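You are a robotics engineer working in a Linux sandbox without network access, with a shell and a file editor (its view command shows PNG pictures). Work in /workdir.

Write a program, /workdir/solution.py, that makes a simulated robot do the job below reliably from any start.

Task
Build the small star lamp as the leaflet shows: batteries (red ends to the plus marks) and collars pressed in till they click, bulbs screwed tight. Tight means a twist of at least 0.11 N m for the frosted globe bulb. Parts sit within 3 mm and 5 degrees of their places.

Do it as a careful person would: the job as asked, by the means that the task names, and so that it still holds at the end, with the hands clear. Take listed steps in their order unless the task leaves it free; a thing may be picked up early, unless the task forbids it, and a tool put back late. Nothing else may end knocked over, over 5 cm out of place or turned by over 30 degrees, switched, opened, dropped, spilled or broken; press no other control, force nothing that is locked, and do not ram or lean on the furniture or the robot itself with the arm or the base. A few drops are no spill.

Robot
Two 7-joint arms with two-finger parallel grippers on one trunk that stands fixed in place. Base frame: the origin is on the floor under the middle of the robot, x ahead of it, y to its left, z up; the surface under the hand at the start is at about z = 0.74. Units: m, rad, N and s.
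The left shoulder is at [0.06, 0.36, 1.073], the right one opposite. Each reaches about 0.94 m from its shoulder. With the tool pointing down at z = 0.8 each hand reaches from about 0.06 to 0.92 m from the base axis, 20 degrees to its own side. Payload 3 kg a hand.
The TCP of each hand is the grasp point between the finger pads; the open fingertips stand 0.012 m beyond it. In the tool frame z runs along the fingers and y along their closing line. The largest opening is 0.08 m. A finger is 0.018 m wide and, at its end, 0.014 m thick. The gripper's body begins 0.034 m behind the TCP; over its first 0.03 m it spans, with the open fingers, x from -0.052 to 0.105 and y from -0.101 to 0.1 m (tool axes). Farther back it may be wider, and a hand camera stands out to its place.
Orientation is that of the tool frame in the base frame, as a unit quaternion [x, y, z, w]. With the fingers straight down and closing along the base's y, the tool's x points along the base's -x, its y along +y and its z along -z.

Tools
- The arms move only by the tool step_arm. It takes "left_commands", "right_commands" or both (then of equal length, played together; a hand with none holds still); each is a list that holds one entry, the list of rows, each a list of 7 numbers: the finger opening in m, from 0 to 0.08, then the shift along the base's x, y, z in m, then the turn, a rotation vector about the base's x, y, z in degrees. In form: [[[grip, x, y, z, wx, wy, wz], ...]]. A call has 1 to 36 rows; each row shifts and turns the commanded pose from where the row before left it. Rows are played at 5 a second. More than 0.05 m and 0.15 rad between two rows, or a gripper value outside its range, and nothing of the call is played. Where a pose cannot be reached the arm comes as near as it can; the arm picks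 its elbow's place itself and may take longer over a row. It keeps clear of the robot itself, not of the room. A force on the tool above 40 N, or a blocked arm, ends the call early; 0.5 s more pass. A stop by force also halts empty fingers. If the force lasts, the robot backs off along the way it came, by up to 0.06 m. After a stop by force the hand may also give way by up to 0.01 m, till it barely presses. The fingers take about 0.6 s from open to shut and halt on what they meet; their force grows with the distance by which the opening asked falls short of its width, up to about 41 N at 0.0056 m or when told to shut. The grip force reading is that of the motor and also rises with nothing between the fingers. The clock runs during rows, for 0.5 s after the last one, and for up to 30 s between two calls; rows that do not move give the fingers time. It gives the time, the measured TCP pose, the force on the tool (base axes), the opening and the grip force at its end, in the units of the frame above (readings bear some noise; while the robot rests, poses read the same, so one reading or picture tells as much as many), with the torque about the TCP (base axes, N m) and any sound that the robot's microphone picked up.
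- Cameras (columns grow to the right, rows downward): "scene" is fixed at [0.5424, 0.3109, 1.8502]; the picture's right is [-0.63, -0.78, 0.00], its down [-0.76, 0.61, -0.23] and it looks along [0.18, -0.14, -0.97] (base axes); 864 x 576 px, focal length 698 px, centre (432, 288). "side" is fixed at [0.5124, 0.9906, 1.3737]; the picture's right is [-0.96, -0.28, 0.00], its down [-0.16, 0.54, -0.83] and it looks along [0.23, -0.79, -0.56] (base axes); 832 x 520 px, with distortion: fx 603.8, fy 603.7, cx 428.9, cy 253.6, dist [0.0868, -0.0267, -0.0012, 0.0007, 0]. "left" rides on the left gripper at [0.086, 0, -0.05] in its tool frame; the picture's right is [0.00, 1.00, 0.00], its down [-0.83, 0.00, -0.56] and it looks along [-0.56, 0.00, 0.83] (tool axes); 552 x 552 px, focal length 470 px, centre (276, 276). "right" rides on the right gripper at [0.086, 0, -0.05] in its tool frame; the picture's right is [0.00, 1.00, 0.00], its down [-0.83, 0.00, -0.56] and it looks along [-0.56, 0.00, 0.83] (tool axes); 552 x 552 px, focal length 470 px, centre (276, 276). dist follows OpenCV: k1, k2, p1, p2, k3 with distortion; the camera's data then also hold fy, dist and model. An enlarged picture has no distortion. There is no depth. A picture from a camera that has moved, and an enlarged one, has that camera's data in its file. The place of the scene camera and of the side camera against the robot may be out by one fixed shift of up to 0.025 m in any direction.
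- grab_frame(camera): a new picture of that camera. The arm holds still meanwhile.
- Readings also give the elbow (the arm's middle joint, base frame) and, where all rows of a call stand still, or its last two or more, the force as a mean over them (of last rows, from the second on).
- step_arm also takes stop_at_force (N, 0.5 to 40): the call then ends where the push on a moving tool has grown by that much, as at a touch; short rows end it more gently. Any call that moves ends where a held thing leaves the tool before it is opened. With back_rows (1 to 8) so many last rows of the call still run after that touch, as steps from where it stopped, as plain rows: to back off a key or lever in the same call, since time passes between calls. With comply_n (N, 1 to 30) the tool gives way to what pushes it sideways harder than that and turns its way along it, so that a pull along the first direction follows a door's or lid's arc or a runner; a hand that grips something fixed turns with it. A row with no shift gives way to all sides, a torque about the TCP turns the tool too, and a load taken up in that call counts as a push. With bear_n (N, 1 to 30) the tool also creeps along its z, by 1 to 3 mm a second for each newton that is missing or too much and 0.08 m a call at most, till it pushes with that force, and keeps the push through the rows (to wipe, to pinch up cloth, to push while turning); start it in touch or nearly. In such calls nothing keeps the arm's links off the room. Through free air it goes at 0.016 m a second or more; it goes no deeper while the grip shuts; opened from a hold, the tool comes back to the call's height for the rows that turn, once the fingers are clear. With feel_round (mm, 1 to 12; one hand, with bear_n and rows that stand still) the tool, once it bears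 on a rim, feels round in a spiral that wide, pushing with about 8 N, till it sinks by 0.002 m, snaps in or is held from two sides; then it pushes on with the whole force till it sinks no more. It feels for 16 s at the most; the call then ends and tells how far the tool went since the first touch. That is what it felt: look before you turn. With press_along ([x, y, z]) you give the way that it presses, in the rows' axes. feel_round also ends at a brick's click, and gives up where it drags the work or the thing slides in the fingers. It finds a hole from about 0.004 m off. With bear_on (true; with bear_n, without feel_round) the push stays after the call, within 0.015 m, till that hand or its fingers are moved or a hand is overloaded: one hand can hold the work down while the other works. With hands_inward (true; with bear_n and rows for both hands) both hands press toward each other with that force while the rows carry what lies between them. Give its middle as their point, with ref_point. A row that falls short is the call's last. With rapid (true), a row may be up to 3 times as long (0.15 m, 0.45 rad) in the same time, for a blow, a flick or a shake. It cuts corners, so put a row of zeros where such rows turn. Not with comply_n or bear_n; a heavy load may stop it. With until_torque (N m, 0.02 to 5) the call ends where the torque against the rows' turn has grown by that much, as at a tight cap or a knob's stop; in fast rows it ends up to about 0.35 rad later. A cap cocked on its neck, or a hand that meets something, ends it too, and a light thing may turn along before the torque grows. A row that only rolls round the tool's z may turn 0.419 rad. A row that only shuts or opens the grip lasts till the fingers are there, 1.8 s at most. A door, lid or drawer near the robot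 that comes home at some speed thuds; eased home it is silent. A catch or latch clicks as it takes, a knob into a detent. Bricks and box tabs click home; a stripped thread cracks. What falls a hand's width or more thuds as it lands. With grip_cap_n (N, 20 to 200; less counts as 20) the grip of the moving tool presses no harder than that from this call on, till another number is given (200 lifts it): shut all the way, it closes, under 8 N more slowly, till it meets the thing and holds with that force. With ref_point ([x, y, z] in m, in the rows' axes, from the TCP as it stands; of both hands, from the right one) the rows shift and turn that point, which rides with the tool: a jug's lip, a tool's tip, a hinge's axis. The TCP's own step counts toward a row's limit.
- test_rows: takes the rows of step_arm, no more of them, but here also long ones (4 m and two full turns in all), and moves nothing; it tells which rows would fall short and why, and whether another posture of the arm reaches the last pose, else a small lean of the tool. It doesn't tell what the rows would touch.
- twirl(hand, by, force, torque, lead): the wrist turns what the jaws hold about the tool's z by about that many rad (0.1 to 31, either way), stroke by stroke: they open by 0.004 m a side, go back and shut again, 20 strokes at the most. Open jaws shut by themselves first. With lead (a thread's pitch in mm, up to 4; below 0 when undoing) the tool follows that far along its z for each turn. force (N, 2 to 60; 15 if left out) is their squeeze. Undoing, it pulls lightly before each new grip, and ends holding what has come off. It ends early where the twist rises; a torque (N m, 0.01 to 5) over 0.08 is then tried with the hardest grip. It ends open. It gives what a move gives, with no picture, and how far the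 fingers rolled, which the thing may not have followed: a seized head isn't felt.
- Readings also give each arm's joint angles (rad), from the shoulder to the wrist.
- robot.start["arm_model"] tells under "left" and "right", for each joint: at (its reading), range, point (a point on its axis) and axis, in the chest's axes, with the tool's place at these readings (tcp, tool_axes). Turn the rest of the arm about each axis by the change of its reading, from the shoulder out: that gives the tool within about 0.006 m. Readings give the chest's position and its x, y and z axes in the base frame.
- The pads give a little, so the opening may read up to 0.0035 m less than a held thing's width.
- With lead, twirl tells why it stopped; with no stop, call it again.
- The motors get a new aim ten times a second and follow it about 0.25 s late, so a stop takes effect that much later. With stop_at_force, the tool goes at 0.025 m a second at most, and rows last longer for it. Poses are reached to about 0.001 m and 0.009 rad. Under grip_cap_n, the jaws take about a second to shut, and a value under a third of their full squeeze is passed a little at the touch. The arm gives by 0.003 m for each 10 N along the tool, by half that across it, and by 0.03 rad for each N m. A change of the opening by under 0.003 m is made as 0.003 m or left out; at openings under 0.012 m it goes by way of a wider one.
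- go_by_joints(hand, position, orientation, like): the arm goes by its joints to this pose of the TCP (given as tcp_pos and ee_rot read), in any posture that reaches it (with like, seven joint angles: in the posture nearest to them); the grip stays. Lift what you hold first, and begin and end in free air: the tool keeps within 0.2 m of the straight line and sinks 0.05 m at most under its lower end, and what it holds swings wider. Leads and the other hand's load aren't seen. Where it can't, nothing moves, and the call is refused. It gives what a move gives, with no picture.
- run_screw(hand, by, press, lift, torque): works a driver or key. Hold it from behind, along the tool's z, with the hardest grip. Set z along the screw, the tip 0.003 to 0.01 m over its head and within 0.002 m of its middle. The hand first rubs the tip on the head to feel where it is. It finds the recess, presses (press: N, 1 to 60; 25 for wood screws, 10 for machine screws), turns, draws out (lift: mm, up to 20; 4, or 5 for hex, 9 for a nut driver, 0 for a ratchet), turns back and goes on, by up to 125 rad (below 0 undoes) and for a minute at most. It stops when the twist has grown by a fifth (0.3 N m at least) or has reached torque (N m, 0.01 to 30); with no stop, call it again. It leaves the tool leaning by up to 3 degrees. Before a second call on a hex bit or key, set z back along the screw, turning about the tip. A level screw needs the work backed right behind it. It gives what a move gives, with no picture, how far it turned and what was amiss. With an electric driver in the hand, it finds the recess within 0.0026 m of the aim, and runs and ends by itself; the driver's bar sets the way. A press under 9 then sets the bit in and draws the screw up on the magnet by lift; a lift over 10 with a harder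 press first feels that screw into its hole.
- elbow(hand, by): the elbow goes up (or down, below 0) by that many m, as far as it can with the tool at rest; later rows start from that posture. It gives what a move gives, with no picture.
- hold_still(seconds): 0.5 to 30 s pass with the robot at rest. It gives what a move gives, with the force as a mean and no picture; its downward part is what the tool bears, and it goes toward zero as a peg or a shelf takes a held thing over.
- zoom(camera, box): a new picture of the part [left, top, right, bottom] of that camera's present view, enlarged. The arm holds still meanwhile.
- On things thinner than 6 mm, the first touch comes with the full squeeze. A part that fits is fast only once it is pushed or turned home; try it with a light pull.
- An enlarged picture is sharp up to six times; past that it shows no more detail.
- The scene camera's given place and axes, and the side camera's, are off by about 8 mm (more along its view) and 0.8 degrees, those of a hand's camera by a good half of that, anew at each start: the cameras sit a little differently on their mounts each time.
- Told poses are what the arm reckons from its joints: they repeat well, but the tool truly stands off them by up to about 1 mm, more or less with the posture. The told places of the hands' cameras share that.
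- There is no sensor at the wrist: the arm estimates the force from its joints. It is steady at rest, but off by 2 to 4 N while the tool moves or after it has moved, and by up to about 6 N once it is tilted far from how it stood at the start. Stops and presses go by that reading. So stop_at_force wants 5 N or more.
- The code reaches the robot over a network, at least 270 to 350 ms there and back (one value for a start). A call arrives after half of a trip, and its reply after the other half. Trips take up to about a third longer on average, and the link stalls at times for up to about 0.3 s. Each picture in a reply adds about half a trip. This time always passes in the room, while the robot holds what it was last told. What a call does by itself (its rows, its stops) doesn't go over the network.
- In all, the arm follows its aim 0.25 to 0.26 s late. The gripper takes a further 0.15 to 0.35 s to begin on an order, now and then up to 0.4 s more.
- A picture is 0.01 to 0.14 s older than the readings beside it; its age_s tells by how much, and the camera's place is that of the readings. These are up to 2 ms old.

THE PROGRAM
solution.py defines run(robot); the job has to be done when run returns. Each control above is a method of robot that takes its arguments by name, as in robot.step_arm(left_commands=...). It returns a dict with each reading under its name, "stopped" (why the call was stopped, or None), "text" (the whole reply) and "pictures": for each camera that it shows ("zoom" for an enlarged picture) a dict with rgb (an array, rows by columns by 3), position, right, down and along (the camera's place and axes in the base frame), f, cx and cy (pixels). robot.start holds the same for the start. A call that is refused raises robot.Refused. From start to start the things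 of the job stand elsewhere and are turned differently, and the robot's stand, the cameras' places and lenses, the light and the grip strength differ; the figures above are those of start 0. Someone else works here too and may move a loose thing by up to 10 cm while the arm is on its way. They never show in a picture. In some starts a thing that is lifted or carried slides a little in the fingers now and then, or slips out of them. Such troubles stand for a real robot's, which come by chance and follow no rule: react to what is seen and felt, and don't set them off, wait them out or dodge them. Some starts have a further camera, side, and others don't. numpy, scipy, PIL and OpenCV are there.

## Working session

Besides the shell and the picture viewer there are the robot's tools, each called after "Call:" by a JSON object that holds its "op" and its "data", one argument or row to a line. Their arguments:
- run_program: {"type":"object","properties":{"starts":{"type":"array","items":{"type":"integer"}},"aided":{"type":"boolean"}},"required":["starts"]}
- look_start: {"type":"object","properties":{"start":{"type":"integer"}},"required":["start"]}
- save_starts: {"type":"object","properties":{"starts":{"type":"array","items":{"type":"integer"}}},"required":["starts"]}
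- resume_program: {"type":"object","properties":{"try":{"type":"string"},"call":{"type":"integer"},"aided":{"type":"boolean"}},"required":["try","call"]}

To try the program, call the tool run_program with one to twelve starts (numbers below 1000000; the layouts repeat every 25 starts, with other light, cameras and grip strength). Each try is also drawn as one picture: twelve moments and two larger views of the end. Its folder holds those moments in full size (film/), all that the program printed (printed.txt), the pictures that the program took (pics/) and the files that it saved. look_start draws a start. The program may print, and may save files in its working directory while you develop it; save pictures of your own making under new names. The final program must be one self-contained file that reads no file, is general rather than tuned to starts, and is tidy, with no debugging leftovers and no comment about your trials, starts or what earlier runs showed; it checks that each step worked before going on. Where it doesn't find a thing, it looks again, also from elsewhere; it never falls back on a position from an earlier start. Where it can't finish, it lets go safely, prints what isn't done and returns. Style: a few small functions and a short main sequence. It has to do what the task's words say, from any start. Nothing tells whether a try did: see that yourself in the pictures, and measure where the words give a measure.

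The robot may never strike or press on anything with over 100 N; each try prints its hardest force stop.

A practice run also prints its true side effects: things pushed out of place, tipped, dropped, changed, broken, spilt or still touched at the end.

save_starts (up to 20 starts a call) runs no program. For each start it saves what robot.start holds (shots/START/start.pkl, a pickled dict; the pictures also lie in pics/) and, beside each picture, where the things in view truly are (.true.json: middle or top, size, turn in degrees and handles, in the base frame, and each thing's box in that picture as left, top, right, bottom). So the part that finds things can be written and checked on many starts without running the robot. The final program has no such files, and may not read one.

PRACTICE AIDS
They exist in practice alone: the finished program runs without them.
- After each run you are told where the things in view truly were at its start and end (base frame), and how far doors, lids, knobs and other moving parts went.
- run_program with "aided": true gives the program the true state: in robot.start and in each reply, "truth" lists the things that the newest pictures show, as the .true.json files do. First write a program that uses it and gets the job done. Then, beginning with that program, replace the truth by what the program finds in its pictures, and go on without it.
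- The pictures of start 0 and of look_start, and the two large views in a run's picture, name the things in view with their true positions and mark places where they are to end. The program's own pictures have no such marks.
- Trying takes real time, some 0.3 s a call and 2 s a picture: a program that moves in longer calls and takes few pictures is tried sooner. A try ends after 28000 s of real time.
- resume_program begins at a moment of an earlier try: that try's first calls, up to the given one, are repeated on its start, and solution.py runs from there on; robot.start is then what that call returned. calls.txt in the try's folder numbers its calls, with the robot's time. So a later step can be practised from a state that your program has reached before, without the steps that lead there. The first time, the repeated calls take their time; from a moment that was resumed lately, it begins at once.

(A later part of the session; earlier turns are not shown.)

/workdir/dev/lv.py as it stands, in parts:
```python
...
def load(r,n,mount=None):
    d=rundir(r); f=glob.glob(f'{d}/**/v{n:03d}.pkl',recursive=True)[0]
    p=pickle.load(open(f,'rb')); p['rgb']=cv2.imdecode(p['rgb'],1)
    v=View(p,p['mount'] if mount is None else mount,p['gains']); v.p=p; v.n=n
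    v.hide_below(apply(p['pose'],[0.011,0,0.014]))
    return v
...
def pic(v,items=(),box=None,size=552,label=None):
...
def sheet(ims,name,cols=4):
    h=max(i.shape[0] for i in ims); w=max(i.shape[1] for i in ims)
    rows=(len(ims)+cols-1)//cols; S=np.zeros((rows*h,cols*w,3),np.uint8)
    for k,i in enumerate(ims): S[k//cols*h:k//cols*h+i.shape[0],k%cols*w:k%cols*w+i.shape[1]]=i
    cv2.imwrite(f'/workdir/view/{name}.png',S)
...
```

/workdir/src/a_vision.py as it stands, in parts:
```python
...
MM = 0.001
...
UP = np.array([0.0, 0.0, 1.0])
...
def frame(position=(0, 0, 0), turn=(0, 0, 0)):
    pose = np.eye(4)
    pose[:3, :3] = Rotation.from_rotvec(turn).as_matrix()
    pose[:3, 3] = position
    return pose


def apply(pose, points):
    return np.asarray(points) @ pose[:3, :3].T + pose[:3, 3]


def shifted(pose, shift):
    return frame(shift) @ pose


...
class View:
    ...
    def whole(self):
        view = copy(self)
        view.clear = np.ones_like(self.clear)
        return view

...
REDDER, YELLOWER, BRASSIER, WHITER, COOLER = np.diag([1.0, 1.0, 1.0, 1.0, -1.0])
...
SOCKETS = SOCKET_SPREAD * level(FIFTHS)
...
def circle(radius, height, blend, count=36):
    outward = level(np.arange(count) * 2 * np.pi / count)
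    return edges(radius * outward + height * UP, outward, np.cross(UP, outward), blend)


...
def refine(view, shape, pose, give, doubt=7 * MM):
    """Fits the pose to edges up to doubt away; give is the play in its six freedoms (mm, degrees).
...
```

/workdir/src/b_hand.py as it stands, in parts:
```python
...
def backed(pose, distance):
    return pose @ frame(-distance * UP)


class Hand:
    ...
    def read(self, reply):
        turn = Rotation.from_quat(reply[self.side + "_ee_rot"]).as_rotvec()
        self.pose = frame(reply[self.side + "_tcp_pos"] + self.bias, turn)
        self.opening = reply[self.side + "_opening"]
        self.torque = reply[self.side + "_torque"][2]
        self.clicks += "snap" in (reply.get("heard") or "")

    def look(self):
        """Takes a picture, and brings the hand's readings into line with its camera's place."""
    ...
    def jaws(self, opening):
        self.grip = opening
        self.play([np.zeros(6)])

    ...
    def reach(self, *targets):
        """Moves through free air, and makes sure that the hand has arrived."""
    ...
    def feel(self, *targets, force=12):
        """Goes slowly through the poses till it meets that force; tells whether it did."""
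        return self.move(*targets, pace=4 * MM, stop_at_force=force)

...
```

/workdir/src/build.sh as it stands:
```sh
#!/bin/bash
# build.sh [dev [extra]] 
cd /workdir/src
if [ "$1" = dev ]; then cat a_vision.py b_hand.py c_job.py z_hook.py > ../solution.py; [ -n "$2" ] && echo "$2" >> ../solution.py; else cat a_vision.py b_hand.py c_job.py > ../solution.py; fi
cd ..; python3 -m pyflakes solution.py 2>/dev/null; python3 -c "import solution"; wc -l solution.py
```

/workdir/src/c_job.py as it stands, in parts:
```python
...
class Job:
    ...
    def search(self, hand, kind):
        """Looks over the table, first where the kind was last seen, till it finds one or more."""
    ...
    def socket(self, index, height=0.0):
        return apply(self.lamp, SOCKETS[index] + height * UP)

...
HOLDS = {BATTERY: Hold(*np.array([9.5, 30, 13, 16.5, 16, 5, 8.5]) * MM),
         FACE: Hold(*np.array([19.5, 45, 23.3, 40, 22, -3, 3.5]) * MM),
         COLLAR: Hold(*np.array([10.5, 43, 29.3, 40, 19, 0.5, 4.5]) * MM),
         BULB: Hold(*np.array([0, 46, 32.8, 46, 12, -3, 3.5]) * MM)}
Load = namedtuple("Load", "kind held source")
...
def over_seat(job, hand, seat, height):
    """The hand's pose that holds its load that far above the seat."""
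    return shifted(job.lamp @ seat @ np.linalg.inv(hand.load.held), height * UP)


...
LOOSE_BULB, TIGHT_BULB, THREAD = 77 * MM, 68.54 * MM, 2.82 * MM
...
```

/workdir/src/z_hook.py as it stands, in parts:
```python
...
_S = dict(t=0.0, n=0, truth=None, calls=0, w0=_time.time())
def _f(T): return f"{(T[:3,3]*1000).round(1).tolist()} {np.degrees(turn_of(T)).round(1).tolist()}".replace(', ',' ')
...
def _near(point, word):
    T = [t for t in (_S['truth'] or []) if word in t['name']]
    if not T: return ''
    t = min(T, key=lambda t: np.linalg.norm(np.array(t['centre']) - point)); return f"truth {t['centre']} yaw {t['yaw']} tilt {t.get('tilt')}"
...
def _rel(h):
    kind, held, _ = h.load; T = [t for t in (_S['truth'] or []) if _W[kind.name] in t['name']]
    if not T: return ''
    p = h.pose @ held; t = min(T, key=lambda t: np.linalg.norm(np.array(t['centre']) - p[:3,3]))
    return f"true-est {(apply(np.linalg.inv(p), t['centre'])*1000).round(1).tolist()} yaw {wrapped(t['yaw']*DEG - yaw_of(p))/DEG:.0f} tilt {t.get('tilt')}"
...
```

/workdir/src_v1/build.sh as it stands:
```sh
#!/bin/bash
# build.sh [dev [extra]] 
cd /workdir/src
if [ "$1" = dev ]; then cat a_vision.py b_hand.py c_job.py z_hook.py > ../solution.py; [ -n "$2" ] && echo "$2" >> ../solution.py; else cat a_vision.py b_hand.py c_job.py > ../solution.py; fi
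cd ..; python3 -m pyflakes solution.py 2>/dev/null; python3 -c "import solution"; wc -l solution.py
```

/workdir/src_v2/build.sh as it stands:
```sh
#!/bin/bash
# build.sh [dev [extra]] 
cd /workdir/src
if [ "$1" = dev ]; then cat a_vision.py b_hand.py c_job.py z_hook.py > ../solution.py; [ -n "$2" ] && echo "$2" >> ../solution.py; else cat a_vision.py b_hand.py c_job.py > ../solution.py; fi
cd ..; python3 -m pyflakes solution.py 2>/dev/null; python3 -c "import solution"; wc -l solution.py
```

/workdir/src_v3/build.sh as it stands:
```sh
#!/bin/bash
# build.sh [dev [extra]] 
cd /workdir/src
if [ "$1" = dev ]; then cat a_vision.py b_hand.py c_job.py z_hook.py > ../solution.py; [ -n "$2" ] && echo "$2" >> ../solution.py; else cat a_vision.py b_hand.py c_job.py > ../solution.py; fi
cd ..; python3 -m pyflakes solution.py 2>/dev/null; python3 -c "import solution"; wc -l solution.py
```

```bash
cd /workdir; echo "--- 48"; grep -B22 -A4 "does not stand" runs/027_start48/log.txt | cut -c1-260; echo "--- 52"; grep -B12 -A12 "slipped" runs/027_start52/log.txt | cut -c1-260
```

```text
--- 48
[ 335.7 c208]   v62 sight bulb [[876.6, -195.6, 783.8], [870.4, -127.6, 783.8]]
[ 335.7 c208]   v62 close [876.6 -195.6 783.8] [0.0 0.0 0.0] q 1.00 
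[ 341.3 c212]   v63 grasp held [0.5 0.0 0.0] [0.3 162.0 -0.0] bias [-1.1  0.1 -0. ] op 0.0331 
[ 345.3 c214]   v64 hold change [0.0 -0.2 0.3] [0.0 -0.0 0.0] op 0.0331 q 0.75  
[ 345.3 c214]   v64 lamp [657.5 144.4 740.0] [0.0 0.0 5.3] q 0.87
[ 347.0 c216]   v65 hold change [0.0 -0.2 0.4] [-0.0 0.0 0.0] op 0.0331 q 0.75  
[ 349.5 c217]      r [12] [0.6879, 0.0758, 0.8164] f [-1.4, -0.7, 6.1] tq 0.16 op 0.0331   
[ 349.5 c217]   set down off [-0.1 0.5 -0.5] [-0.1 0.1 -0.3]
[ 353.3 c220]   v66 bulb 4 height 78.17 off [ 0.6  0.2 78.2] q 1.00 
[ 353.3 c220] == stand_bulb [2] wall 758
[ 356.2 c222]   v67 sight bulb [[864.3, -59.7, 783.8], [870.5, -127.7, 783.8]]
[ 356.2 c222]   v67 close [870.5 -127.7 783.8] [0.0 0.0 0.0] q 1.00 
[ 362.6 c226]   v68 grasp held [0.7 0.0 1.2] [-0.1 158.0 0.1] bias [-1.1 -0.1 -0.3] op 0.0331 
[ 366.9 c228]   v69 hold change [0.0 0.0 -1.1] [-0.0 -0.0 -0.0] op 0.033 q 0.45  
[ 366.9 c228]   v69 lamp [658.2 144.2 740.0] [0.0 0.0 5.4] q 0.84
[ 368.7 c230]   v70 hold change [-0.0 0.2 -0.5] [0.0 0.0 -0.0] op 0.033 q 0.31  
[ 371.1 c231]      r [12] [0.5937, 0.1827, 0.8203] f [-3.4, -1.3, 7.0] tq 0.18 op 0.033   
[ 371.1 c231]   set down off [0.1 -1.7 1.9] [0.2 0.0 0.4]
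[ 374.0 c233]      r [] [0.5775, 0.164, 0.8751] f [1.4, 0.8, 0.6] tq 0.1 op 0.046  thud, thud 
[ 374.0 c234]   v71 bulb 2 height None off [-4.5 -4.  50.3] q 0.24 
[ 375.8 c236]   v72 lamp [658.2 144.4 740.1] [0.0 0.0 5.3] q 0.96
[ 375.8 c236]   v72 bulb 2 height None off [-4.3 -4.3 61.9] q 0.24 
[ 375.8 c236] !!!! setback the bulb does not stand in its socket
[ 379.2 c238]   v73 sight bulb [[865.0, -60.6, 783.8]]
[ 382.1 c240]   v74 sight bulb [[864.5, -60.3, 783.8]]
[ 382.1 c240]   v74 close [864.5 -60.3 783.8] [0.0 0.0 0.0] q 1.00 
[ 387.8 c244]   v75 grasp held [0.2 0.0 0.1] [-0.2 149.9 -0.1] bias [-1.4 -0.1 -0.3] op 0.0331 
--- 52
[   0.0 c0] == find_pan [] wall 4
[   5.5 c3]   v1 sight pan [[695.9, 137.8, 734.8]]
[   9.7 c5]   v2 sight pan [[704.2, 135.4, 735.1]]
[  13.8 c7]   v3 sight pan [[700.6, 127.6, 735.4]]
[  13.8 c7]   calib res [[-0.1, 0.3, -1.0, -0.1, -1.4, -0.1], [-0.2, -0.3, -0.1, 0.0, -1.0, 0.2], [0.3, -0.0, 1.1, 0.7, -1.1, -0.1], [-1.5, 0.5, -1.1, -0.2, 0.1, 0.6]]
[  13.8 c7]   mount left [-5.9 1.9 -4.4] [-0.1 0.0 0.2] lamp [699.2 133.2 740.0] [0.0 0.0 8.9] 
[  13.8 c7] == fit_battery [0] wall 27
[  17.4 c9]   v4 sight battery [[613.7, -71.1, 753.0], [656.1, -77.2, 747.1]]
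[  20.4 c11]   v5 sight battery [[612.7, -71.4, 753.0], [654.6, -74.4, 753.0]]
[  20.4 c11]   v5 close [654.6 -74.4 753.0] [-0.0 -0.0 -94.2] q 0.79 
[  26.1 c15]   v6 grasp held [0.2 0.0 9.7] [0.1 -179.7 0.2] bias [ 0.3 -0.2  0.7] op 0.0131 
[  29.2 c16]      l [] [0.7137, 0.1362, 0.8261] f [-0.6, -1.1, 0.9] tq 0.0 op 0.0 the held thing left the tool; the commanded pose is now the measured one  
[  29.2 c16] !!!! setback the battery slipped out of the fingers
[  34.0 c20]   v7 sight battery [[613.6, -75.1, 753.0]]
[  36.9 c22]   v8 sight battery [[613.7, -71.5, 753.0]]
[  36.9 c22]   v8 close [613.7 -71.5 753.0] [-0.0 -0.0 -94.4] q 0.69 
[  42.3 c26]   v9 grasp held [0.2 0.0 10.0] [0.0 -179.7 -0.3] bias [0.5 0.3 0.9] op 0.0131 
[  45.3 c28]   v10 hold change [-0.0 0.1 0.9] [0.0 0.0 -0.0] op 0.0131 q 0.62  
[  45.3 c28]   v10 lamp [699.0 133.2 740.4] [0.0 0.0 8.9] q 0.96
[  47.0 c30]   v11 hold change [-0.0 0.3 1.0] [0.0 0.0 0.0] op 0.0131 q 0.62  
[  49.1 c31]      l [12] [0.7133, 0.1348, 0.771] f [-0.4, -1.1, 2.2] tq 0.01 op 0.0131   
[  49.1 c31]   set down off [0.7 0.5 5.2] [0.4 0.0 -0.0]
[  51.2 c32]      l [22] [0.7126, 0.135, 0.7649] f [-0.2, 0.0, 1.7] tq -0.04 op 0.0131 STOP snap 
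[  52.4 c33]      l [12] [0.7124, 0.1351, 0.7649] f [2.5, -2.0, 7.0] tq 0.15 op 0.0131   
[  55.8 c35] == fit_battery [1] wall 111
```

```bash
cd /workdir/dev; python3 - <<'E'
from lv import *
d='/workdir/runs/027_start48'
ims=[]
for n in (63,64,65,66,68,69,70,71):
    v=load(d,n); it=[]
    if v.p['load']: it=[(globe_shape,v.p['pose']@v.p['load'][1])]
    ims.append(pic(v,it,size=420))
sheet(ims,'v',4)
E
```

```text
(no output)
```

View /workdir/view/v.png

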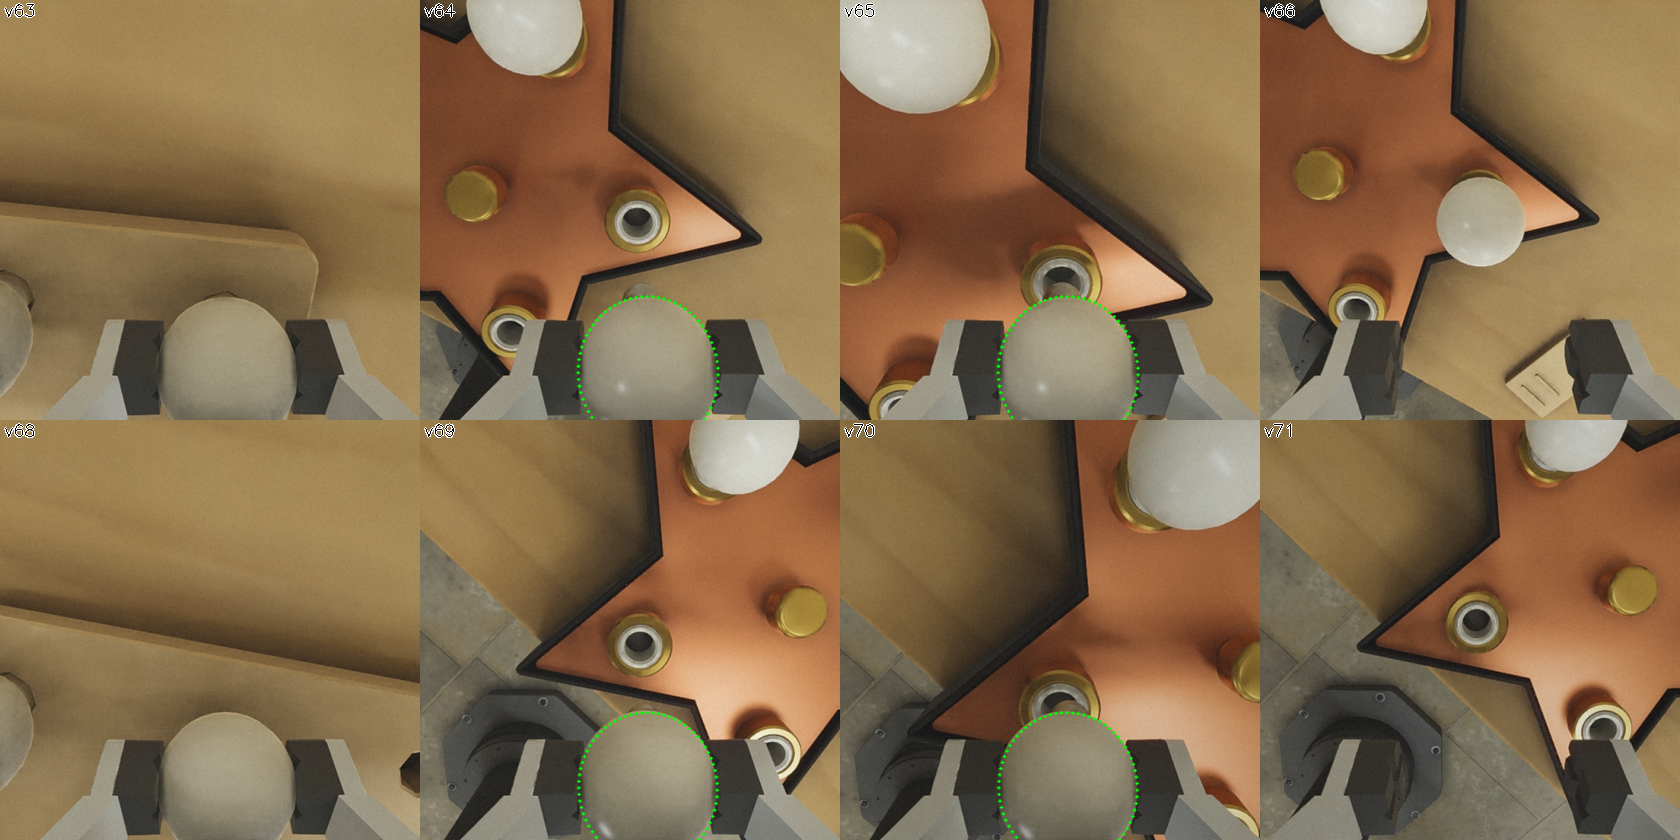

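```bash
cd /workdir/dev; cat > bulbstat.py <<'E'
from lv import *
import re
def recs(pat):
    out=[]
    for d in sorted(glob.glob('/workdir/runs/'+pat)):
        L=open(d+'/log.txt').read() if os.path.exists(d+'/log.txt') else open(d+'/printed.txt').read()
        for blk in re.split(r'== ',L):
            if not blk.startswith('stand_bulb'): continue
            g=re.search(r'v(\d+) grasp held \[(.*?)\] \[(.*?)\]',blk); c=re.search(r'v(\d+) close',blk)
            m=re.search(r'set down off \[(.*?)\]',blk); hs=re.findall(r'v(\d+) hold change \[(.*?)\].*q (\S+)',blk)
            f=re.findall(r'r \[(12|8, 4.*?)\] \[.*?\] f \[(.*?)\].*?op \S+ (\S*)',blk)
            h=re.search(r'bulb \d height (\S+) off \[(.*?)\]',blk)
            if m: out.append(dict(d=d,close=int(c.group(1)),grasp=int(g.group(1)),pitch=180-abs(float(g.group(3).split()[1])),off=np.array(m.group(1).split(),float),hs=hs,f=f,h=h and h.groups(),i=blk[12]))
    return out
if __name__=='__main__':
    R=recs(sys.argv[1])
    O=np.array([r['off'] for r in R]); print(len(R),O.mean(0),O.std(0)); print(np.sort(O[:,2]))
    print(np.sort([r['pitch'] for r in R]).round())
    for r in R:
        if r['off'][2]>0.6 or abs(r['off'][:2]).max()>1.3 or len(r['f'])>1: print(r['d'][-11:],r['i'],r['grasp'],'%.0f'%r['pitch'],r['off'],r['hs'],r['f'],r['h'])
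E
python3 bulbstat.py '02[567]_*'
```

```text
161 [-0.05093168  0.16397516 -0.7242236 ] [0.47064354 0.41948694 0.78088788]
[-3.3 -3.2 -3.  -3.  -2.7 -2.7 -2.7 -2.7 -2.3 -2.3 -2.1 -2.  -2.  -1.9
 -1.6 -1.6 -1.6 -1.5 -1.5 -1.4 -1.4 -1.4 -1.3 -1.3 -1.3 -1.2 -1.2 -1.2
 -1.2 -1.2 -1.2 -1.1 -1.1 -1.1 -1.  -1.  -1.  -1.  -1.  -1.  -1.  -0.9
 -0.9 -0.9 -0.9 -0.9 -0.9 -0.9 -0.9 -0.9 -0.9 -0.9 -0.9 -0.9 -0.9 -0.9
 -0.8 -0.8 -0.8 -0.8 -0.8 -0.8 -0.8 -0.8 -0.8 -0.8 -0.8 -0.8 -0.8 -0.8
 -0.8 -0.8 -0.8 -0.7 -0.7 -0.7 -0.7 -0.7 -0.7 -0.7 -0.7 -0.7 -0.6 -0.6
 -0.6 -0.6 -0.6 -0.6 -0.6 -0.6 -0.6 -0.6 -0.5 -0.5 -0.5 -0.5 -0.5 -0.5
 -0.5 -0.5 -0.5 -0.5 -0.5 -0.5 -0.5 -0.4 -0.4 -0.4 -0.4 -0.4 -0.4 -0.4
 -0.4 -0.3 -0.3 -0.3 -0.3 -0.3 -0.3 -0.3 -0.3 -0.3 -0.3 -0.3 -0.3 -0.2
 -0.2 -0.2 -0.2 -0.2 -0.2 -0.2 -0.1 -0.1 -0.1 -0.1 -0.1 -0.1 -0.1 -0.1
  0.   0.  -0.   0.   0.   0.1  0.1  0.1  0.1  0.1  0.1  0.1  0.1  0.2
  0.2  0.4  0.7  1.   1.1  1.3  1.9]
[11. 11. 11. 12. 12. 13. 13. 14. 14. 14. 15. 16. 16. 17. 17. 18. 18. 18.
 18. 18. 18. 18. 18. 19. 19. 19. 19. 19. 19. 19. 19. 19. 19. 19. 19. 19.
 20. 20. 20. 20. 20. 20. 20. 20. 20. 20. 20. 20. 20. 20. 20. 20. 20. 20.
 20. 20. 20. 20. 20. 20. 20. 20. 20. 20. 21. 21. 21. 21. 21. 21. 21. 21.
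 21. 21. 21. 21. 21. 21. 21. 21. 21. 21. 21. 21. 21. 22. 22. 22. 22. 22.
 22. 22. 22. 22. 22. 22. 22. 22. 22. 22. 22. 23. 23. 23. 23. 24. 24. 24.
 24. 25. 25. 25. 25. 26. 26. 26. 26. 27. 27. 27. 28. 28. 29. 29. 29. 29.
 29. 29. 29. 29. 29. 29. 29. 30. 30. 31. 31. 31. 33. 33. 33. 33. 33. 34.
 34. 34. 34. 34. 35. 35. 35. 35. 35. 36. 37. 37. 38. 38. 40. 40. 40.]
025_start14 0 54 20 [-0.7 -0.   1.1] [('55', '0.0 -0.2 0.5', '0.84'), ('56', '0.0 -0.2 0.5', '0.78')] [('12', '0.5, 0.2, 4.6', '')] ('77.56', ' 0.5  0.7 77.6')
026_start25 2 59 18 [-0.9 -0.   1. ] [('60', '-0.0 -0.0 0.3', '0.67'), ('61', '-0.0 -0.1 0.3', '0.69')] [('12', '-1.0, -3.6, 8.1', '')] ('77.32', ' 0.8  0.7 77.3')
026_start32 2 67 18 [-0.8  0.1  1.3] [('68', '0.0 -0.4 0.3', '0.62'), ('69', '0.0 -0.4 0.3', '0.62')] [('12', '0.3, 1.0, 0.4', 'STOP')] ('77.93', ' 0.   0.3 77.9')
026_start42 3 72 34 [-0.4  1.4 -1.3] [('73', '-0.0 -0.2 0.1', '0.73'), ('74', '-0.0 -0.2 0.1', '0.78')] [('12', '-1.7, 1.2, 1.5', '')] ('77.47', ' 0.2 -0.4 77.5')
027_start48 2 68 22 [ 0.1 -1.7  1.9] [('69', '0.0 0.0 -1.1', '0.45'), ('70', '-0.0 0.2 -0.5', '0.31'), ('76', '0.0 -1.2 4.4', '0.44'), ('77', '-0.0 -0.0 0.6', '0.41')] [('12', '-3.4, -1.3, 7.0', ''), ('12', '0.7, 2.8, 0.9', 'STOP')] ('None', '-4.5 -4.  50.3')
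027_start61 2 67 27 [ 0.1 -0.2  0.7] [('68', '-0.0 0.0 0.3', '0.60'), ('69', '0.0 0.0 0.3', '0.67')] [('12', '-2.7, -2.9, 6.7', '')] ('77.4', ' 0.5  0.  77.4')
```

```bash
cd /workdir/dev; cat > t1.py <<'E'
from bulbstat import *
R=recs('027_*')
def foot_shape(eye):
    return np.vstack([circle(6*MM,-36*MM,WHITER,24)])
ims=[];Y=[]
for r in R:
    L=open(r['d']+'/log.txt').read()
    c=np.array(re.search(r'v%d close \[(.*?)\]'%r['close'],L).group(1).split(),float)/1000
    v=load(r['d'],r['grasp']); y=apply(np.linalg.inv(v.p['pose']),c)*1000; Y.append(y)
    v=load(r['d'],r['grasp']+1)
    P=v.p['pose']@v.p['load'][1]
    if r['pitch']<29: ims.append(pic(v,[(foot_shape,P)],box=(230,330,350,430),size=200,label='%s.%s p%d y%.1f'%(r['d'][-2:],r['i'],r['pitch'],y[1])))
Y=np.array(Y); print(Y.mean(0),Y.std(0),np.sort(Y[:,1]).round(1))
sheet(ims,'v',8)
E
python3 t1.py
```

```text
[0.02095622 0.05839273 0.22360294] [0.42128827 0.42380293 0.47090809] [-1.1 -1.  -0.9 -0.7 -0.7 -0.4 -0.4 -0.3 -0.3 -0.3 -0.2 -0.2 -0.2 -0.2
 -0.2 -0.1 -0.1 -0.1 -0.  -0.  -0.   0.   0.   0.   0.   0.   0.1  0.1
  0.1  0.1  0.2  0.2  0.2  0.2  0.2  0.2  0.3  0.3  0.3  0.3  0.3  0.3
  0.4  0.4  0.5  0.5  0.5  0.6  0.6  0.6  0.6  0.7  0.7  0.9]
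```

View /workdir/view/v.png

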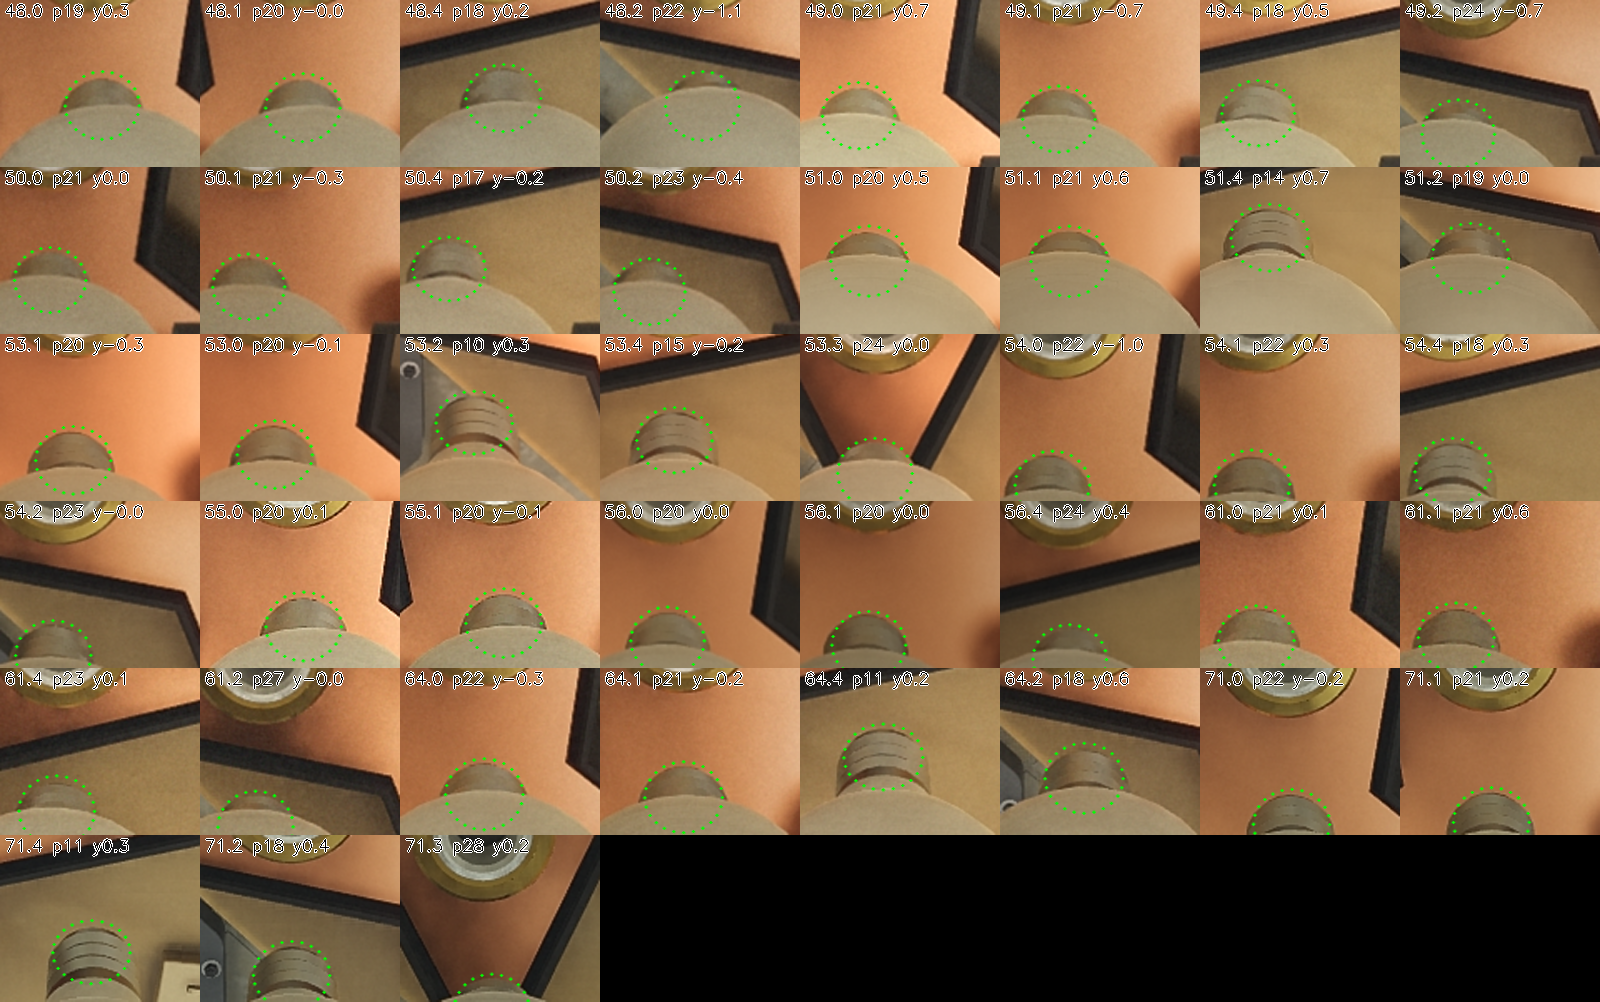

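```bash
cd /workdir/dev; cat > t1.py <<'E'
from bulbstat import *
R=recs('02[67]_*')
def foot_shape(eye):
    return np.vstack([circle(6*MM,-36*MM,WHITER,24)])
ims=[];Y=[]
for r in R:
    v=load(r['d'],r['grasp']+2)
    P=v.p['pose']@v.p['load'][1]; lamp=v.p['lamp']
    S=lamp@frame(SOCKETS[int(r['i'])])
    e=(P[:3,3]-S[:3,3])*1000-[0,0,89]
    pose,q=refine(v,socket_shape,S,(3,3,0,0,0,0),3*MM)
    Y.append(np.r_[e,(pose-S)[:2,3]*1000])
    if 'start48' in r['d']:
        print(r['i'],e.round(1),((pose-S)[:2,3]*1000).round(1),q,v.p['bias']*1000)
        ims.append(pic(v,[(foot_shape,P),(lamp_shape,lamp),(globe_shape,P)],box=(190,300,390,450),size=600))
Y=np.array(Y); print(Y.mean(0).round(2),Y.std(0).round(2)); print(np.sort(np.hypot(Y[:,0],Y[:,1])).round(1))
sheet(ims,'v',2)
E
python3 t1.py; sed -n 222,233p ../runs/027_start48/calls.txt
```

```text
0 [0.2 0.5 0. ] [-0.3 -0.1] 1.0 [-1.99802402 -0.12498623 -2.56160255]
1 [ 0.1 -0.3 -0.9] [-0.1 -0.1] 1.0 [-1.24048486  0.04759588 -1.7675923 ]
4 [-0.1  0.   0.3] [-0.  -0.3] 1.0 [-1.07608073 -0.25612996 -0.07142216]
2 [ 0.1 -0.3 -0.3] [-0.1  0. ] 0.9210526315789473 [-1.39030289 -0.43411058 -0.57576207]
[-0.03 -0.19 -0.01 -0.1  -0.09] [0.38 0.38 0.42 0.17 0.18]
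[0.1 0.1 0.1 0.1 0.1 0.1 0.2 0.2 0.2 0.2 0.2 0.2 0.2 0.2 0.2 0.2 0.2 0.2
 0.2 0.3 0.3 0.3 0.3 0.3 0.3 0.3 0.3 0.3 0.3 0.3 0.3 0.3 0.3 0.3 0.3 0.4
 0.4 0.4 0.4 0.4 0.4 0.4 0.4 0.4 0.4 0.4 0.4 0.4 0.4 0.4 0.5 0.5 0.5 0.5
 0.5 0.5 0.5 0.5 0.5 0.5 0.5 0.5 0.5 0.5 0.5 0.6 0.6 0.6 0.6 0.6 0.6 0.6
 0.6 0.6 0.6 0.6 0.6 0.6 0.6 0.7 0.7 0.7 0.7 0.7 0.8 0.8 0.8 0.8 0.8 0.9
 0.9 0.9 0.9 0.9 0.9 0.9 0.9 0.9 1.  1.  1.  1.  1.  1.1 1.1 1.3]
222 356.5 s grab_frame
223 358.0 s step_arm
224 360.6 s step_arm
225 362.6 s step_arm
226 362.9 s grab_frame
227 366.9 s step_arm
228 367.2 s grab_frame
229 368.7 s step_arm
230 369.0 s grab_frame
231 371.1 s step_arm
232 372.7 s step_arm
233 374.0 s step_arm
```

View /workdir/view/v.png

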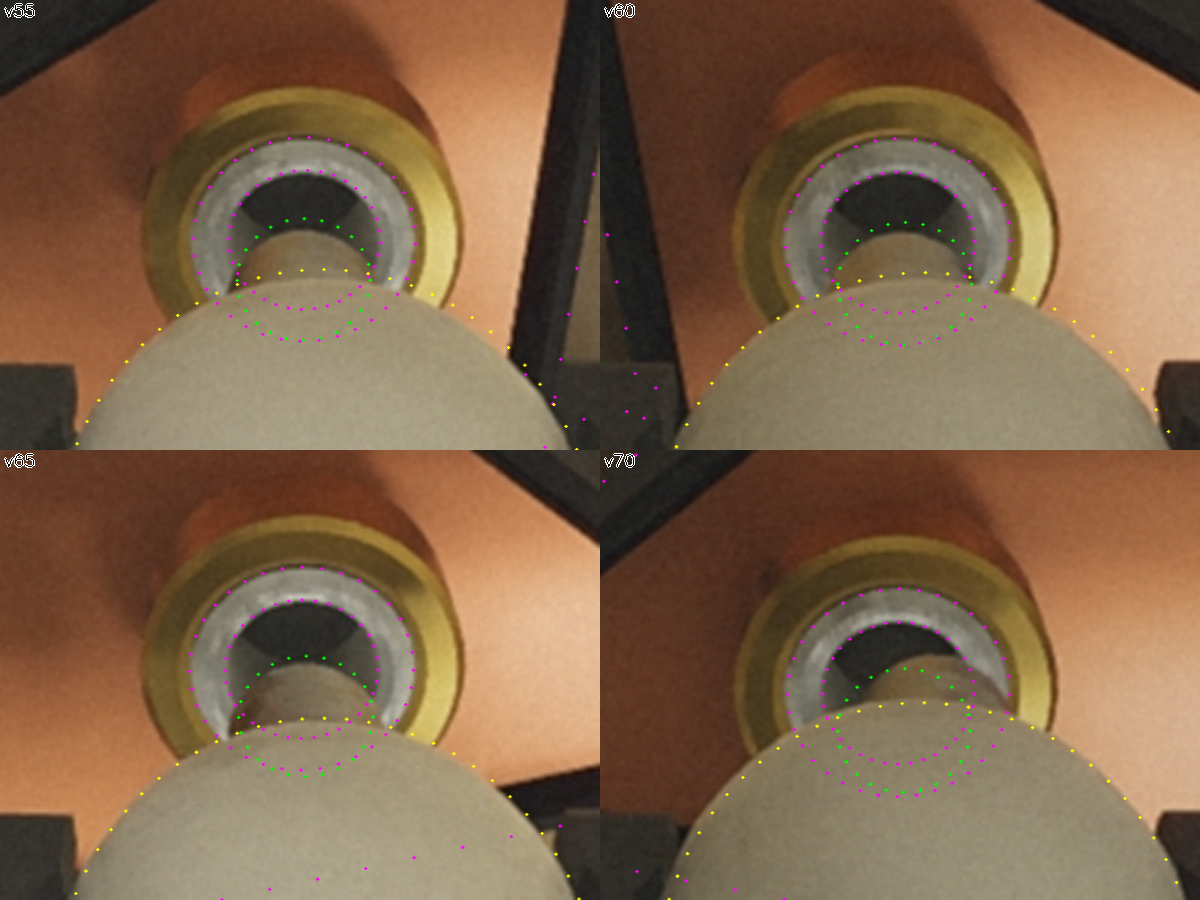

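```bash
cd /workdir; ls runs/027_start48/state*; cat > src/exp.sh <<'E'
#!/bin/bash
# exp.sh run statecall viewnumber side file.py : state from the state file, hand from the saved view, then the experiment
cd /workdir
python3 - "$@" <<'P'
import sys,pickle,base64,subprocess
run,call,n,side,f=sys.argv[1:6]
st=pickle.load(open(f'/workdir/runs/{run}/state{int(call):04d}.pkl','rb'))
p=pickle.load(open(f'/workdir/runs/{run}/v{int(n):03d}.pkl','rb'))
st[side].update(pose=p['pose'],aim=p['pose'],bias=p['bias'],opening=p['opening'],grip=0.0 if p['load'] else p['opening']); st['job']['lamp']=p['lamp']; st['calls']=p['call']; st['n']=int(n)
st['load']=p['load']
extra=f"import base64 as _b; _S['resume'] = _pk.loads(_b.b64decode('{base64.b64encode(pickle.dumps(st)).decode()}'))\n"
extra+=f'''
def _run(robot):
    job = Job(robot); _S['job'] = job; hand = job.{side}; ld = _S['resume'].pop('load')
    _S['k'] = _S['resume']['k']
    if ld: hand.load = Load([k for k in HOLDS if k.name == ld[0]][0], ld[1], hand.pose)
    experiment(job, hand)
'''+open(f).read()
subprocess.run(['/workdir/src/build.sh','dev',extra]); print('resume at call',p['call'])
P
E
chmod +x src/exp.sh; cat > dev/e1.py <<'E'
def experiment(job, hand):
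    seat = np.linalg.inv(job.lamp) @ shifted(hand.pose @ hand.load.held, (0,0,0)); seat[:3,3] = SOCKETS[2] + LOOSE_BULB*UP
    def show(tag):
        hand.look(); r = _S['last']
        print(tag, 'hand', _f(np.linalg.inv(job.lamp @ seat) @ hand.pose @ hand.load.held), _rel(hand), 'socket', (job.socket(2)*1000).round(1))
    show('start')
    for h in (9, 7, 5, 3, 1, -1, -3):
        stop = hand.feel(over_seat(job, hand, seat, h*MM)); f = _S['last']['right_ft_force']
        aim = hand.aim; show(f'{h} {stop} {f}'); hand.aim = aim
E
src/exp.sh 027_start48 220 70 right dev/e1.py
```

```text
runs/027_start48/state0007.pkl
runs/027_start48/state0024.pkl
runs/027_start48/state0039.pkl
runs/027_start48/state0046.pkl
runs/027_start48/state0067.pkl
runs/027_start48/state0095.pkl
runs/027_start48/state0124.pkl
runs/027_start48/state0140.pkl
runs/027_start48/state0158.pkl
runs/027_start48/state0176.pkl
runs/027_start48/state0192.pkl
runs/027_start48/state0206.pkl
runs/027_start48/state0220.pkl
runs/027_start48/state0252.pkl
1215 solution.py
resume at call 230
```

Call:
{"op": "resume_program", "data": {
  "try": "027_start48",
  "call": 230,
  "aided": true
}}

```text
start 48: the program ran to its end; ended at 381 s after 15 calls; force stops 0; side effects: sl bulb1 is still touched; picture: runs/028_start48/film.png
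truly, at the start (base frame, m): black star pan middle [0.795, 0.155, 0.762], turned -94.0 degrees; copper star face middle [0.806, 0.452, 0.753], turned -84.0 degrees; blue battery middle [0.595, -0.042, 0.753], turned -102.0 degrees; blue battery middle [0.635, -0.051, 0.753], turned -102.0 degrees; brass collar middle [0.701, -0.057, 0.747], turned -118.0 degrees; brass collar middle [0.74, -0.118, 0.747], turned -89.0 degrees; brass collar middle [0.609, -0.124, 0.747], turned -76.0 degrees; brass collar middle [0.741, -0.2, 0.747], turned -86.0 degrees; brass collar middle [0.639, -0.222, 0.747], turned -81.0 degrees; frosted globe bulb middle [0.867, -0.061, 0.773], turned -85.0 degrees; frosted globe bulb middle [0.873, -0.129, 0.773], turned -85.0 degrees; frosted globe bulb middle [0.879, -0.197, 0.773], turned -85.0 degrees; frosted globe bulb middle [0.806, -0.101, 0.773], turned -85.0 degrees; frosted globe bulb middle [0.812, -0.168, 0.773], turned -85.0 degrees; battery rest middle [0.615, -0.046, 0.744], turned -102.0 degrees; gingerbread fence middle [0.699, -0.397, 0.77], turned -90.0 degrees
truly, at the end (base frame, m): black star pan middle [0.673, 0.145, 0.762], turned -85.0 degrees; copper star face middle [0.672, 0.144, 0.779], turned -85.0 degrees; blue battery middle [0.646, 0.142, 0.756], turned -85.0 degrees; blue battery middle [0.675, 0.145, 0.756], turned -85.0 degrees; brass collar middle [0.604, 0.095, 0.777], turned -90.0 degrees; brass collar middle [0.689, 0.075, 0.777], turned -73.0 degrees; brass collar middle [0.597, 0.182, 0.777], turned -55.0 degrees; brass collar middle [0.734, 0.15, 0.777], turned -64.0 degrees; brass collar middle [0.677, 0.216, 0.777], turned -41.0 degrees; frosted globe bulb middle [0.867, -0.061, 0.773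], turned -85.0 degrees; frosted globe bulb middle [0.597, 0.183, 0.808], turned -54.0 degrees; frosted globe bulb middle [0.689, 0.075, 0.806], turned -62.0 degrees; frosted globe bulb middle [0.677, 0.216, 0.806], turned -61.0 degrees; frosted globe bulb middle [0.734, 0.15, 0.806], turned -62.0 degrees; battery rest middle [0.616, -0.046, 0.744], turned -102.0 degrees; bulb stand middle [0.841, -0.132, 0.75], turned -85.0 degrees
start hand [0.0 0.2 11.7] [0.0 -0.0 -0.0] true-est [-2.6, 2.3, -9.7] yaw 81 tilt 6 socket [594.4 182.  740. ]
9 False [0.5, 0.5, 0.0] hand [-0.4 -0.4 8.9] [-0.0 -0.0 -0.0] true-est [-2.9, 2.2, -9.9] yaw 81 tilt 6 socket [594.4 182.  740. ]
7 False [1.0, 0.5, -0.1] hand [-0.3 -0.6 6.7] [-0.0 -0.0 0.0] true-est [-3.0, 2.4, -9.7] yaw 81 tilt 6 socket [594.4 182.  740. ]
5 False [0.9, 0.3, 0.6] hand [-0.3 -0.3 5.0] [-0.0 -0.0 0.0] true-est [-2.9, 2.2, -10.0] yaw 81 tilt 6 socket [594.4 182.  740. ]
3 False [1.0, 0.4, 0.8] hand [-0.3 -0.6 3.7] [-0.0 -0.0 -0.0] true-est [-2.9, 2.5, -9.7] yaw 81 tilt 6 socket [594.4 182.  740. ]
1 False [-0.9, 0.1, 3.5] hand [0.0 -1.0 2.6] [-0.1 -0.0 0.0] true-est [-3.3, 2.9, -9.7] yaw 81 tilt 6 socket [594.4 182.  740. ]
-1 False [-2.8, -1.1, 6.0] hand [0.4 -1.7 1.9] [-0.1 -0.1 0.0] true-est [-2.9, 2.9, -9.9] yaw 81 tilt 5 socket [594.4 182.  740. ]
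-3 False [-5.3, -1.1, 9.3] hand [0.7 -1.8 1.3] [-0.2 -0.1 0.1] true-est [-3.3, 2.9, -10.3] yaw 81 tilt 5 socket [594.4 182.  740. ]
```

```bash
cd /workdir; cat > dev/e1.py <<'E'
def experiment(job, hand):
    seat = np.linalg.inv(job.lamp) @ shifted(hand.pose @ hand.load.held, (0,0,0)); seat[:3,3] = SOCKETS[2] + LOOSE_BULB*UP
    held = hand.load.held
    def show(tag):
        f = _S['last']['right_ft_force']; aim = hand.aim
        hand.look(); hand.aim = aim
        print(tag, f, 'op', hand.opening, 'hand', _f(np.linalg.inv(job.lamp @ seat) @ hand.pose @ held), _near(job.socket(2, 0.07), 'globe'))
    low = over_seat(job, hand, seat, -3*MM)
    hand.feel(low); show('low')
    for k in range(3):
        low[:2,3] = hand.pose[:2,3]
        hand.feel(low); show('again')
    hand.load = None
    hand.jaws(0.037); show('37')
    hand.jaws(0.046); show('46')
    hand.reach(backed(hand.aim, 0.065)); show('away')
E
src/exp.sh 027_start48 220 70 right dev/e1.py
```

```text
1222 solution.py
resume at call 230
```

Call:
{"op": "resume_program", "data": {
  "try": "027_start48",
  "call": 230,
  "aided": true
}}

```text
start 48: the program ran to its end; ended at 382 s after 14 calls; force stops 0; side effects: sl bulb1 on the floor; picture: runs/029_start48/film.png
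truly, at the start (base frame, m): black star pan middle [0.795, 0.155, 0.762], turned -94.0 degrees; copper star face middle [0.806, 0.452, 0.753], turned -84.0 degrees; blue battery middle [0.595, -0.042, 0.753], turned -102.0 degrees; blue battery middle [0.635, -0.051, 0.753], turned -102.0 degrees; brass collar middle [0.701, -0.057, 0.747], turned -118.0 degrees; brass collar middle [0.74, -0.118, 0.747], turned -89.0 degrees; brass collar middle [0.609, -0.124, 0.747], turned -76.0 degrees; brass collar middle [0.741, -0.2, 0.747], turned -86.0 degrees; brass collar middle [0.639, -0.222, 0.747], turned -81.0 degrees; frosted globe bulb middle [0.867, -0.061, 0.773], turned -85.0 degrees; frosted globe bulb middle [0.873, -0.129, 0.773], turned -85.0 degrees; frosted globe bulb middle [0.879, -0.197, 0.773], turned -85.0 degrees; frosted globe bulb middle [0.806, -0.101, 0.773], turned -85.0 degrees; frosted globe bulb middle [0.812, -0.168, 0.773], turned -85.0 degrees; battery rest middle [0.615, -0.046, 0.744], turned -102.0 degrees; gingerbread fence middle [0.699, -0.397, 0.77], turned -90.0 degrees
truly, at the end (base frame, m): black star pan middle [0.673, 0.145, 0.762], turned -85.0 degrees; copper star face middle [0.672, 0.144, 0.779], turned -85.0 degrees; brass collar middle [0.604, 0.095, 0.777], turned -91.0 degrees; brass collar middle [0.689, 0.075, 0.777], turned -73.0 degrees; brass collar middle [0.597, 0.182, 0.777], turned -55.0 degrees; brass collar middle [0.734, 0.15, 0.777], turned -64.0 degrees; brass collar middle [0.677, 0.216, 0.777], turned -41.0 degrees; frosted globe bulb middle [0.867, -0.061, 0.773], turned -85.0 degrees; frosted globe bulb middle [0.34, 0.053, 0.014], turned 163.0 degrees; frosted globe bulb middle [0.689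, 0.075, 0.806], turned -62.0 degrees; frosted globe bulb middle [0.677, 0.216, 0.806], turned -61.0 degrees; frosted globe bulb middle [0.734, 0.15, 0.806], turned -62.0 degrees; battery rest middle [0.616, -0.046, 0.744], turned -102.0 degrees; bulb stand middle [0.841, -0.132, 0.75], turned -85.0 degrees
low [-4.2, -2.5, 8.7] op 0.033 hand [-0.4 -1.7 2.2] [-0.1 -0.0 0.0] truth [0.597, 0.183, 0.809] yaw -54.0 tilt 5
again [-2.1, -2.7, 6.8] op 0.033 hand [0.1 -1.8 1.6] [0.0 0.0 -0.0] truth [0.597, 0.183, 0.809] yaw -54.0 tilt 5
again [-2.3, -2.8, 6.5] op 0.033 hand [0.2 -1.9 1.4] [0.0 -0.0 -0.0] truth [0.597, 0.183, 0.808] yaw -54.0 tilt 5
again [-2.3, -2.7, 6.2] op 0.033 hand [0.2 -1.9 1.2] [0.0 -0.0 -0.0] truth [0.597, 0.183, 0.808] yaw -54.0 tilt 5
37 [1.1, 0.3, -0.6] op 0.0371 hand [0.3 -1.9 1.1] [-0.0 -0.1 -0.0] truth [0.677, 0.216, 0.806] yaw -61.0 tilt 0
46 [1.1, 0.2, -0.6] op 0.046 hand [0.3 -1.9 1.1] [-0.0 -0.1 0.0] truth [0.677, 0.216, 0.806] yaw -61.0 tilt 0
away [1.1, 1.5, 0.5] op 0.046 hand [24.4 -2.3 56.8] [-0.0 -0.1 -0.0] truth [0.677, 0.216, 0.806] yaw -61.0 tilt 0
```

```bash
cd /workdir/dev; cat > t1.py <<'E'
from bulbstat import *
R=recs('02[67]_*')
Y=[]
for r in R:
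    row=[]
    for k in range(3):
        v=load(r['d'],r['grasp']+k)
        held=load(r['d'],r['grasp']+1).p['load'][1]
        P=v.p['pose']@held
        pose,q=refine(v.whole(),globe_shape,P,(5,5,5,0,0,0),5*MM)
        row.append(np.r_[(np.linalg.inv(P)@pose)[:3,3]*1000,q])
    Y.append(row)
    if 'start48' in r['d'] or abs(np.array(row)[2,:3]-np.array(row)[0,:3]).max()>1.2: print(r['d'][-7:],r['i'],r['grasp'],np.round(row,1).tolist(),r['off'])
Y=np.array(Y); print(Y.mean(0).round(2)); print(Y.std(0).round(2)); print((Y[:,2]-Y[:,0]).std(0),(Y[:,2]-Y[:,1]).std(0), Y[:,:,3].min(0))
O=np.array([r['off'] for r in R]); print(np.corrcoef(O.T,Y[:,2,:3].T).round(2)[:3,3:])
E
python3 t1.py; cd ..; python3 - <<'E'
import sys; sys.path.insert(0,'/workdir/dev')
from lv import *
ims=[]
for d,ns in (('028_start48',(71,74,76,78)),('029_start48',(71,74,75,76))):
    for n in ns:
        v=load('/workdir/runs/'+d,n); S=v.p['lamp']@frame(SOCKETS[2]+LOOSE_BULB*UP)
        ims.append(pic(v,[(globe_shape,S),(lamp_shape,v.p['lamp'])],box=(150,290,420,552),size=400))
sheet(ims,'v',4)
E
```

```text
start28 4 58 [[-0.1, -0.1, 0.5, 0.7], [3.3, 0.0, -4.1, 0.5], [3.6, -0.1, -4.6, 0.5]] [ 0.1 -0.3  0.1]
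start44 4 62 [[-0.4, -0.1, -0.1, 0.7], [-0.2, -0.1, -0.8, 0.7], [1.6, -0.1, -5.6, 0.6]] [ 0.5  0.4 -2.7]
start48 0 53 [[0.1, -0.3, 1.0, 0.8], [0.1, -0.3, 1.0, 0.6], [0.1, -0.3, 1.0, 0.6]] [ 0.6 -0.4 -3.3]
start48 1 58 [[0.0, -0.3, 0.8, 0.8], [-0.0, -0.3, 0.8, 0.7], [0.0, -0.3, 0.8, 0.6]] [-0.1 -0.1 -2.3]
start48 4 63 [[-0.2, -0.3, 0.7, 0.8], [-0.2, -0.3, 0.6, 0.8], [-0.3, -0.3, 0.8, 0.8]] [-0.1  0.5 -0.5]
start48 2 68 [[-0.4, -0.3, 0.7, 0.8], [-1.0, -0.4, 1.2, 0.6], [-1.1, -0.3, 1.7, 0.6]] [ 0.1 -1.7  1.9]
start54 4 60 [[0.4, 0.0, -0.3, 0.7], [2.6, 0.2, -3.9, 0.5], [2.5, 0.2, -3.6, 0.7]] [ 0.9  0.6 -1.5]
start54 3 70 [[2.0, -0.2, -6.1, 0.6], [0.0, -0.0, 0.0, 0.7], [0.0, -0.0, -0.0, 0.7]] [-0.   0.2 -0.6]
start71 4 62 [[0.3, -0.2, 0.2, 0.7], [2.9, 0.1, -6.0, 0.3], [3.8, -0.0, -5.0, 0.3]] [-0.7 -0.2 -0.3]
[[ 0.02 -0.09  0.36  0.8 ]
 [ 0.05 -0.09  0.3   0.71]
 [ 0.12 -0.09  0.24  0.7 ]]
[[0.31 0.16 0.69 0.05]
 [0.68 0.18 0.99 0.11]
 [0.63 0.17 1.04 0.08]]
[0.60973876 0.04593914 1.12544904 0.07559508] [0.43395299 0.08156615 0.62486713 0.07148424] [0.61363636 0.2826087  0.28888889]
[[-0.05  0.2  -0.06]
 [ 0.06 -0.04 -0.05]
 [-0.12 -0.01  0.05]]
```

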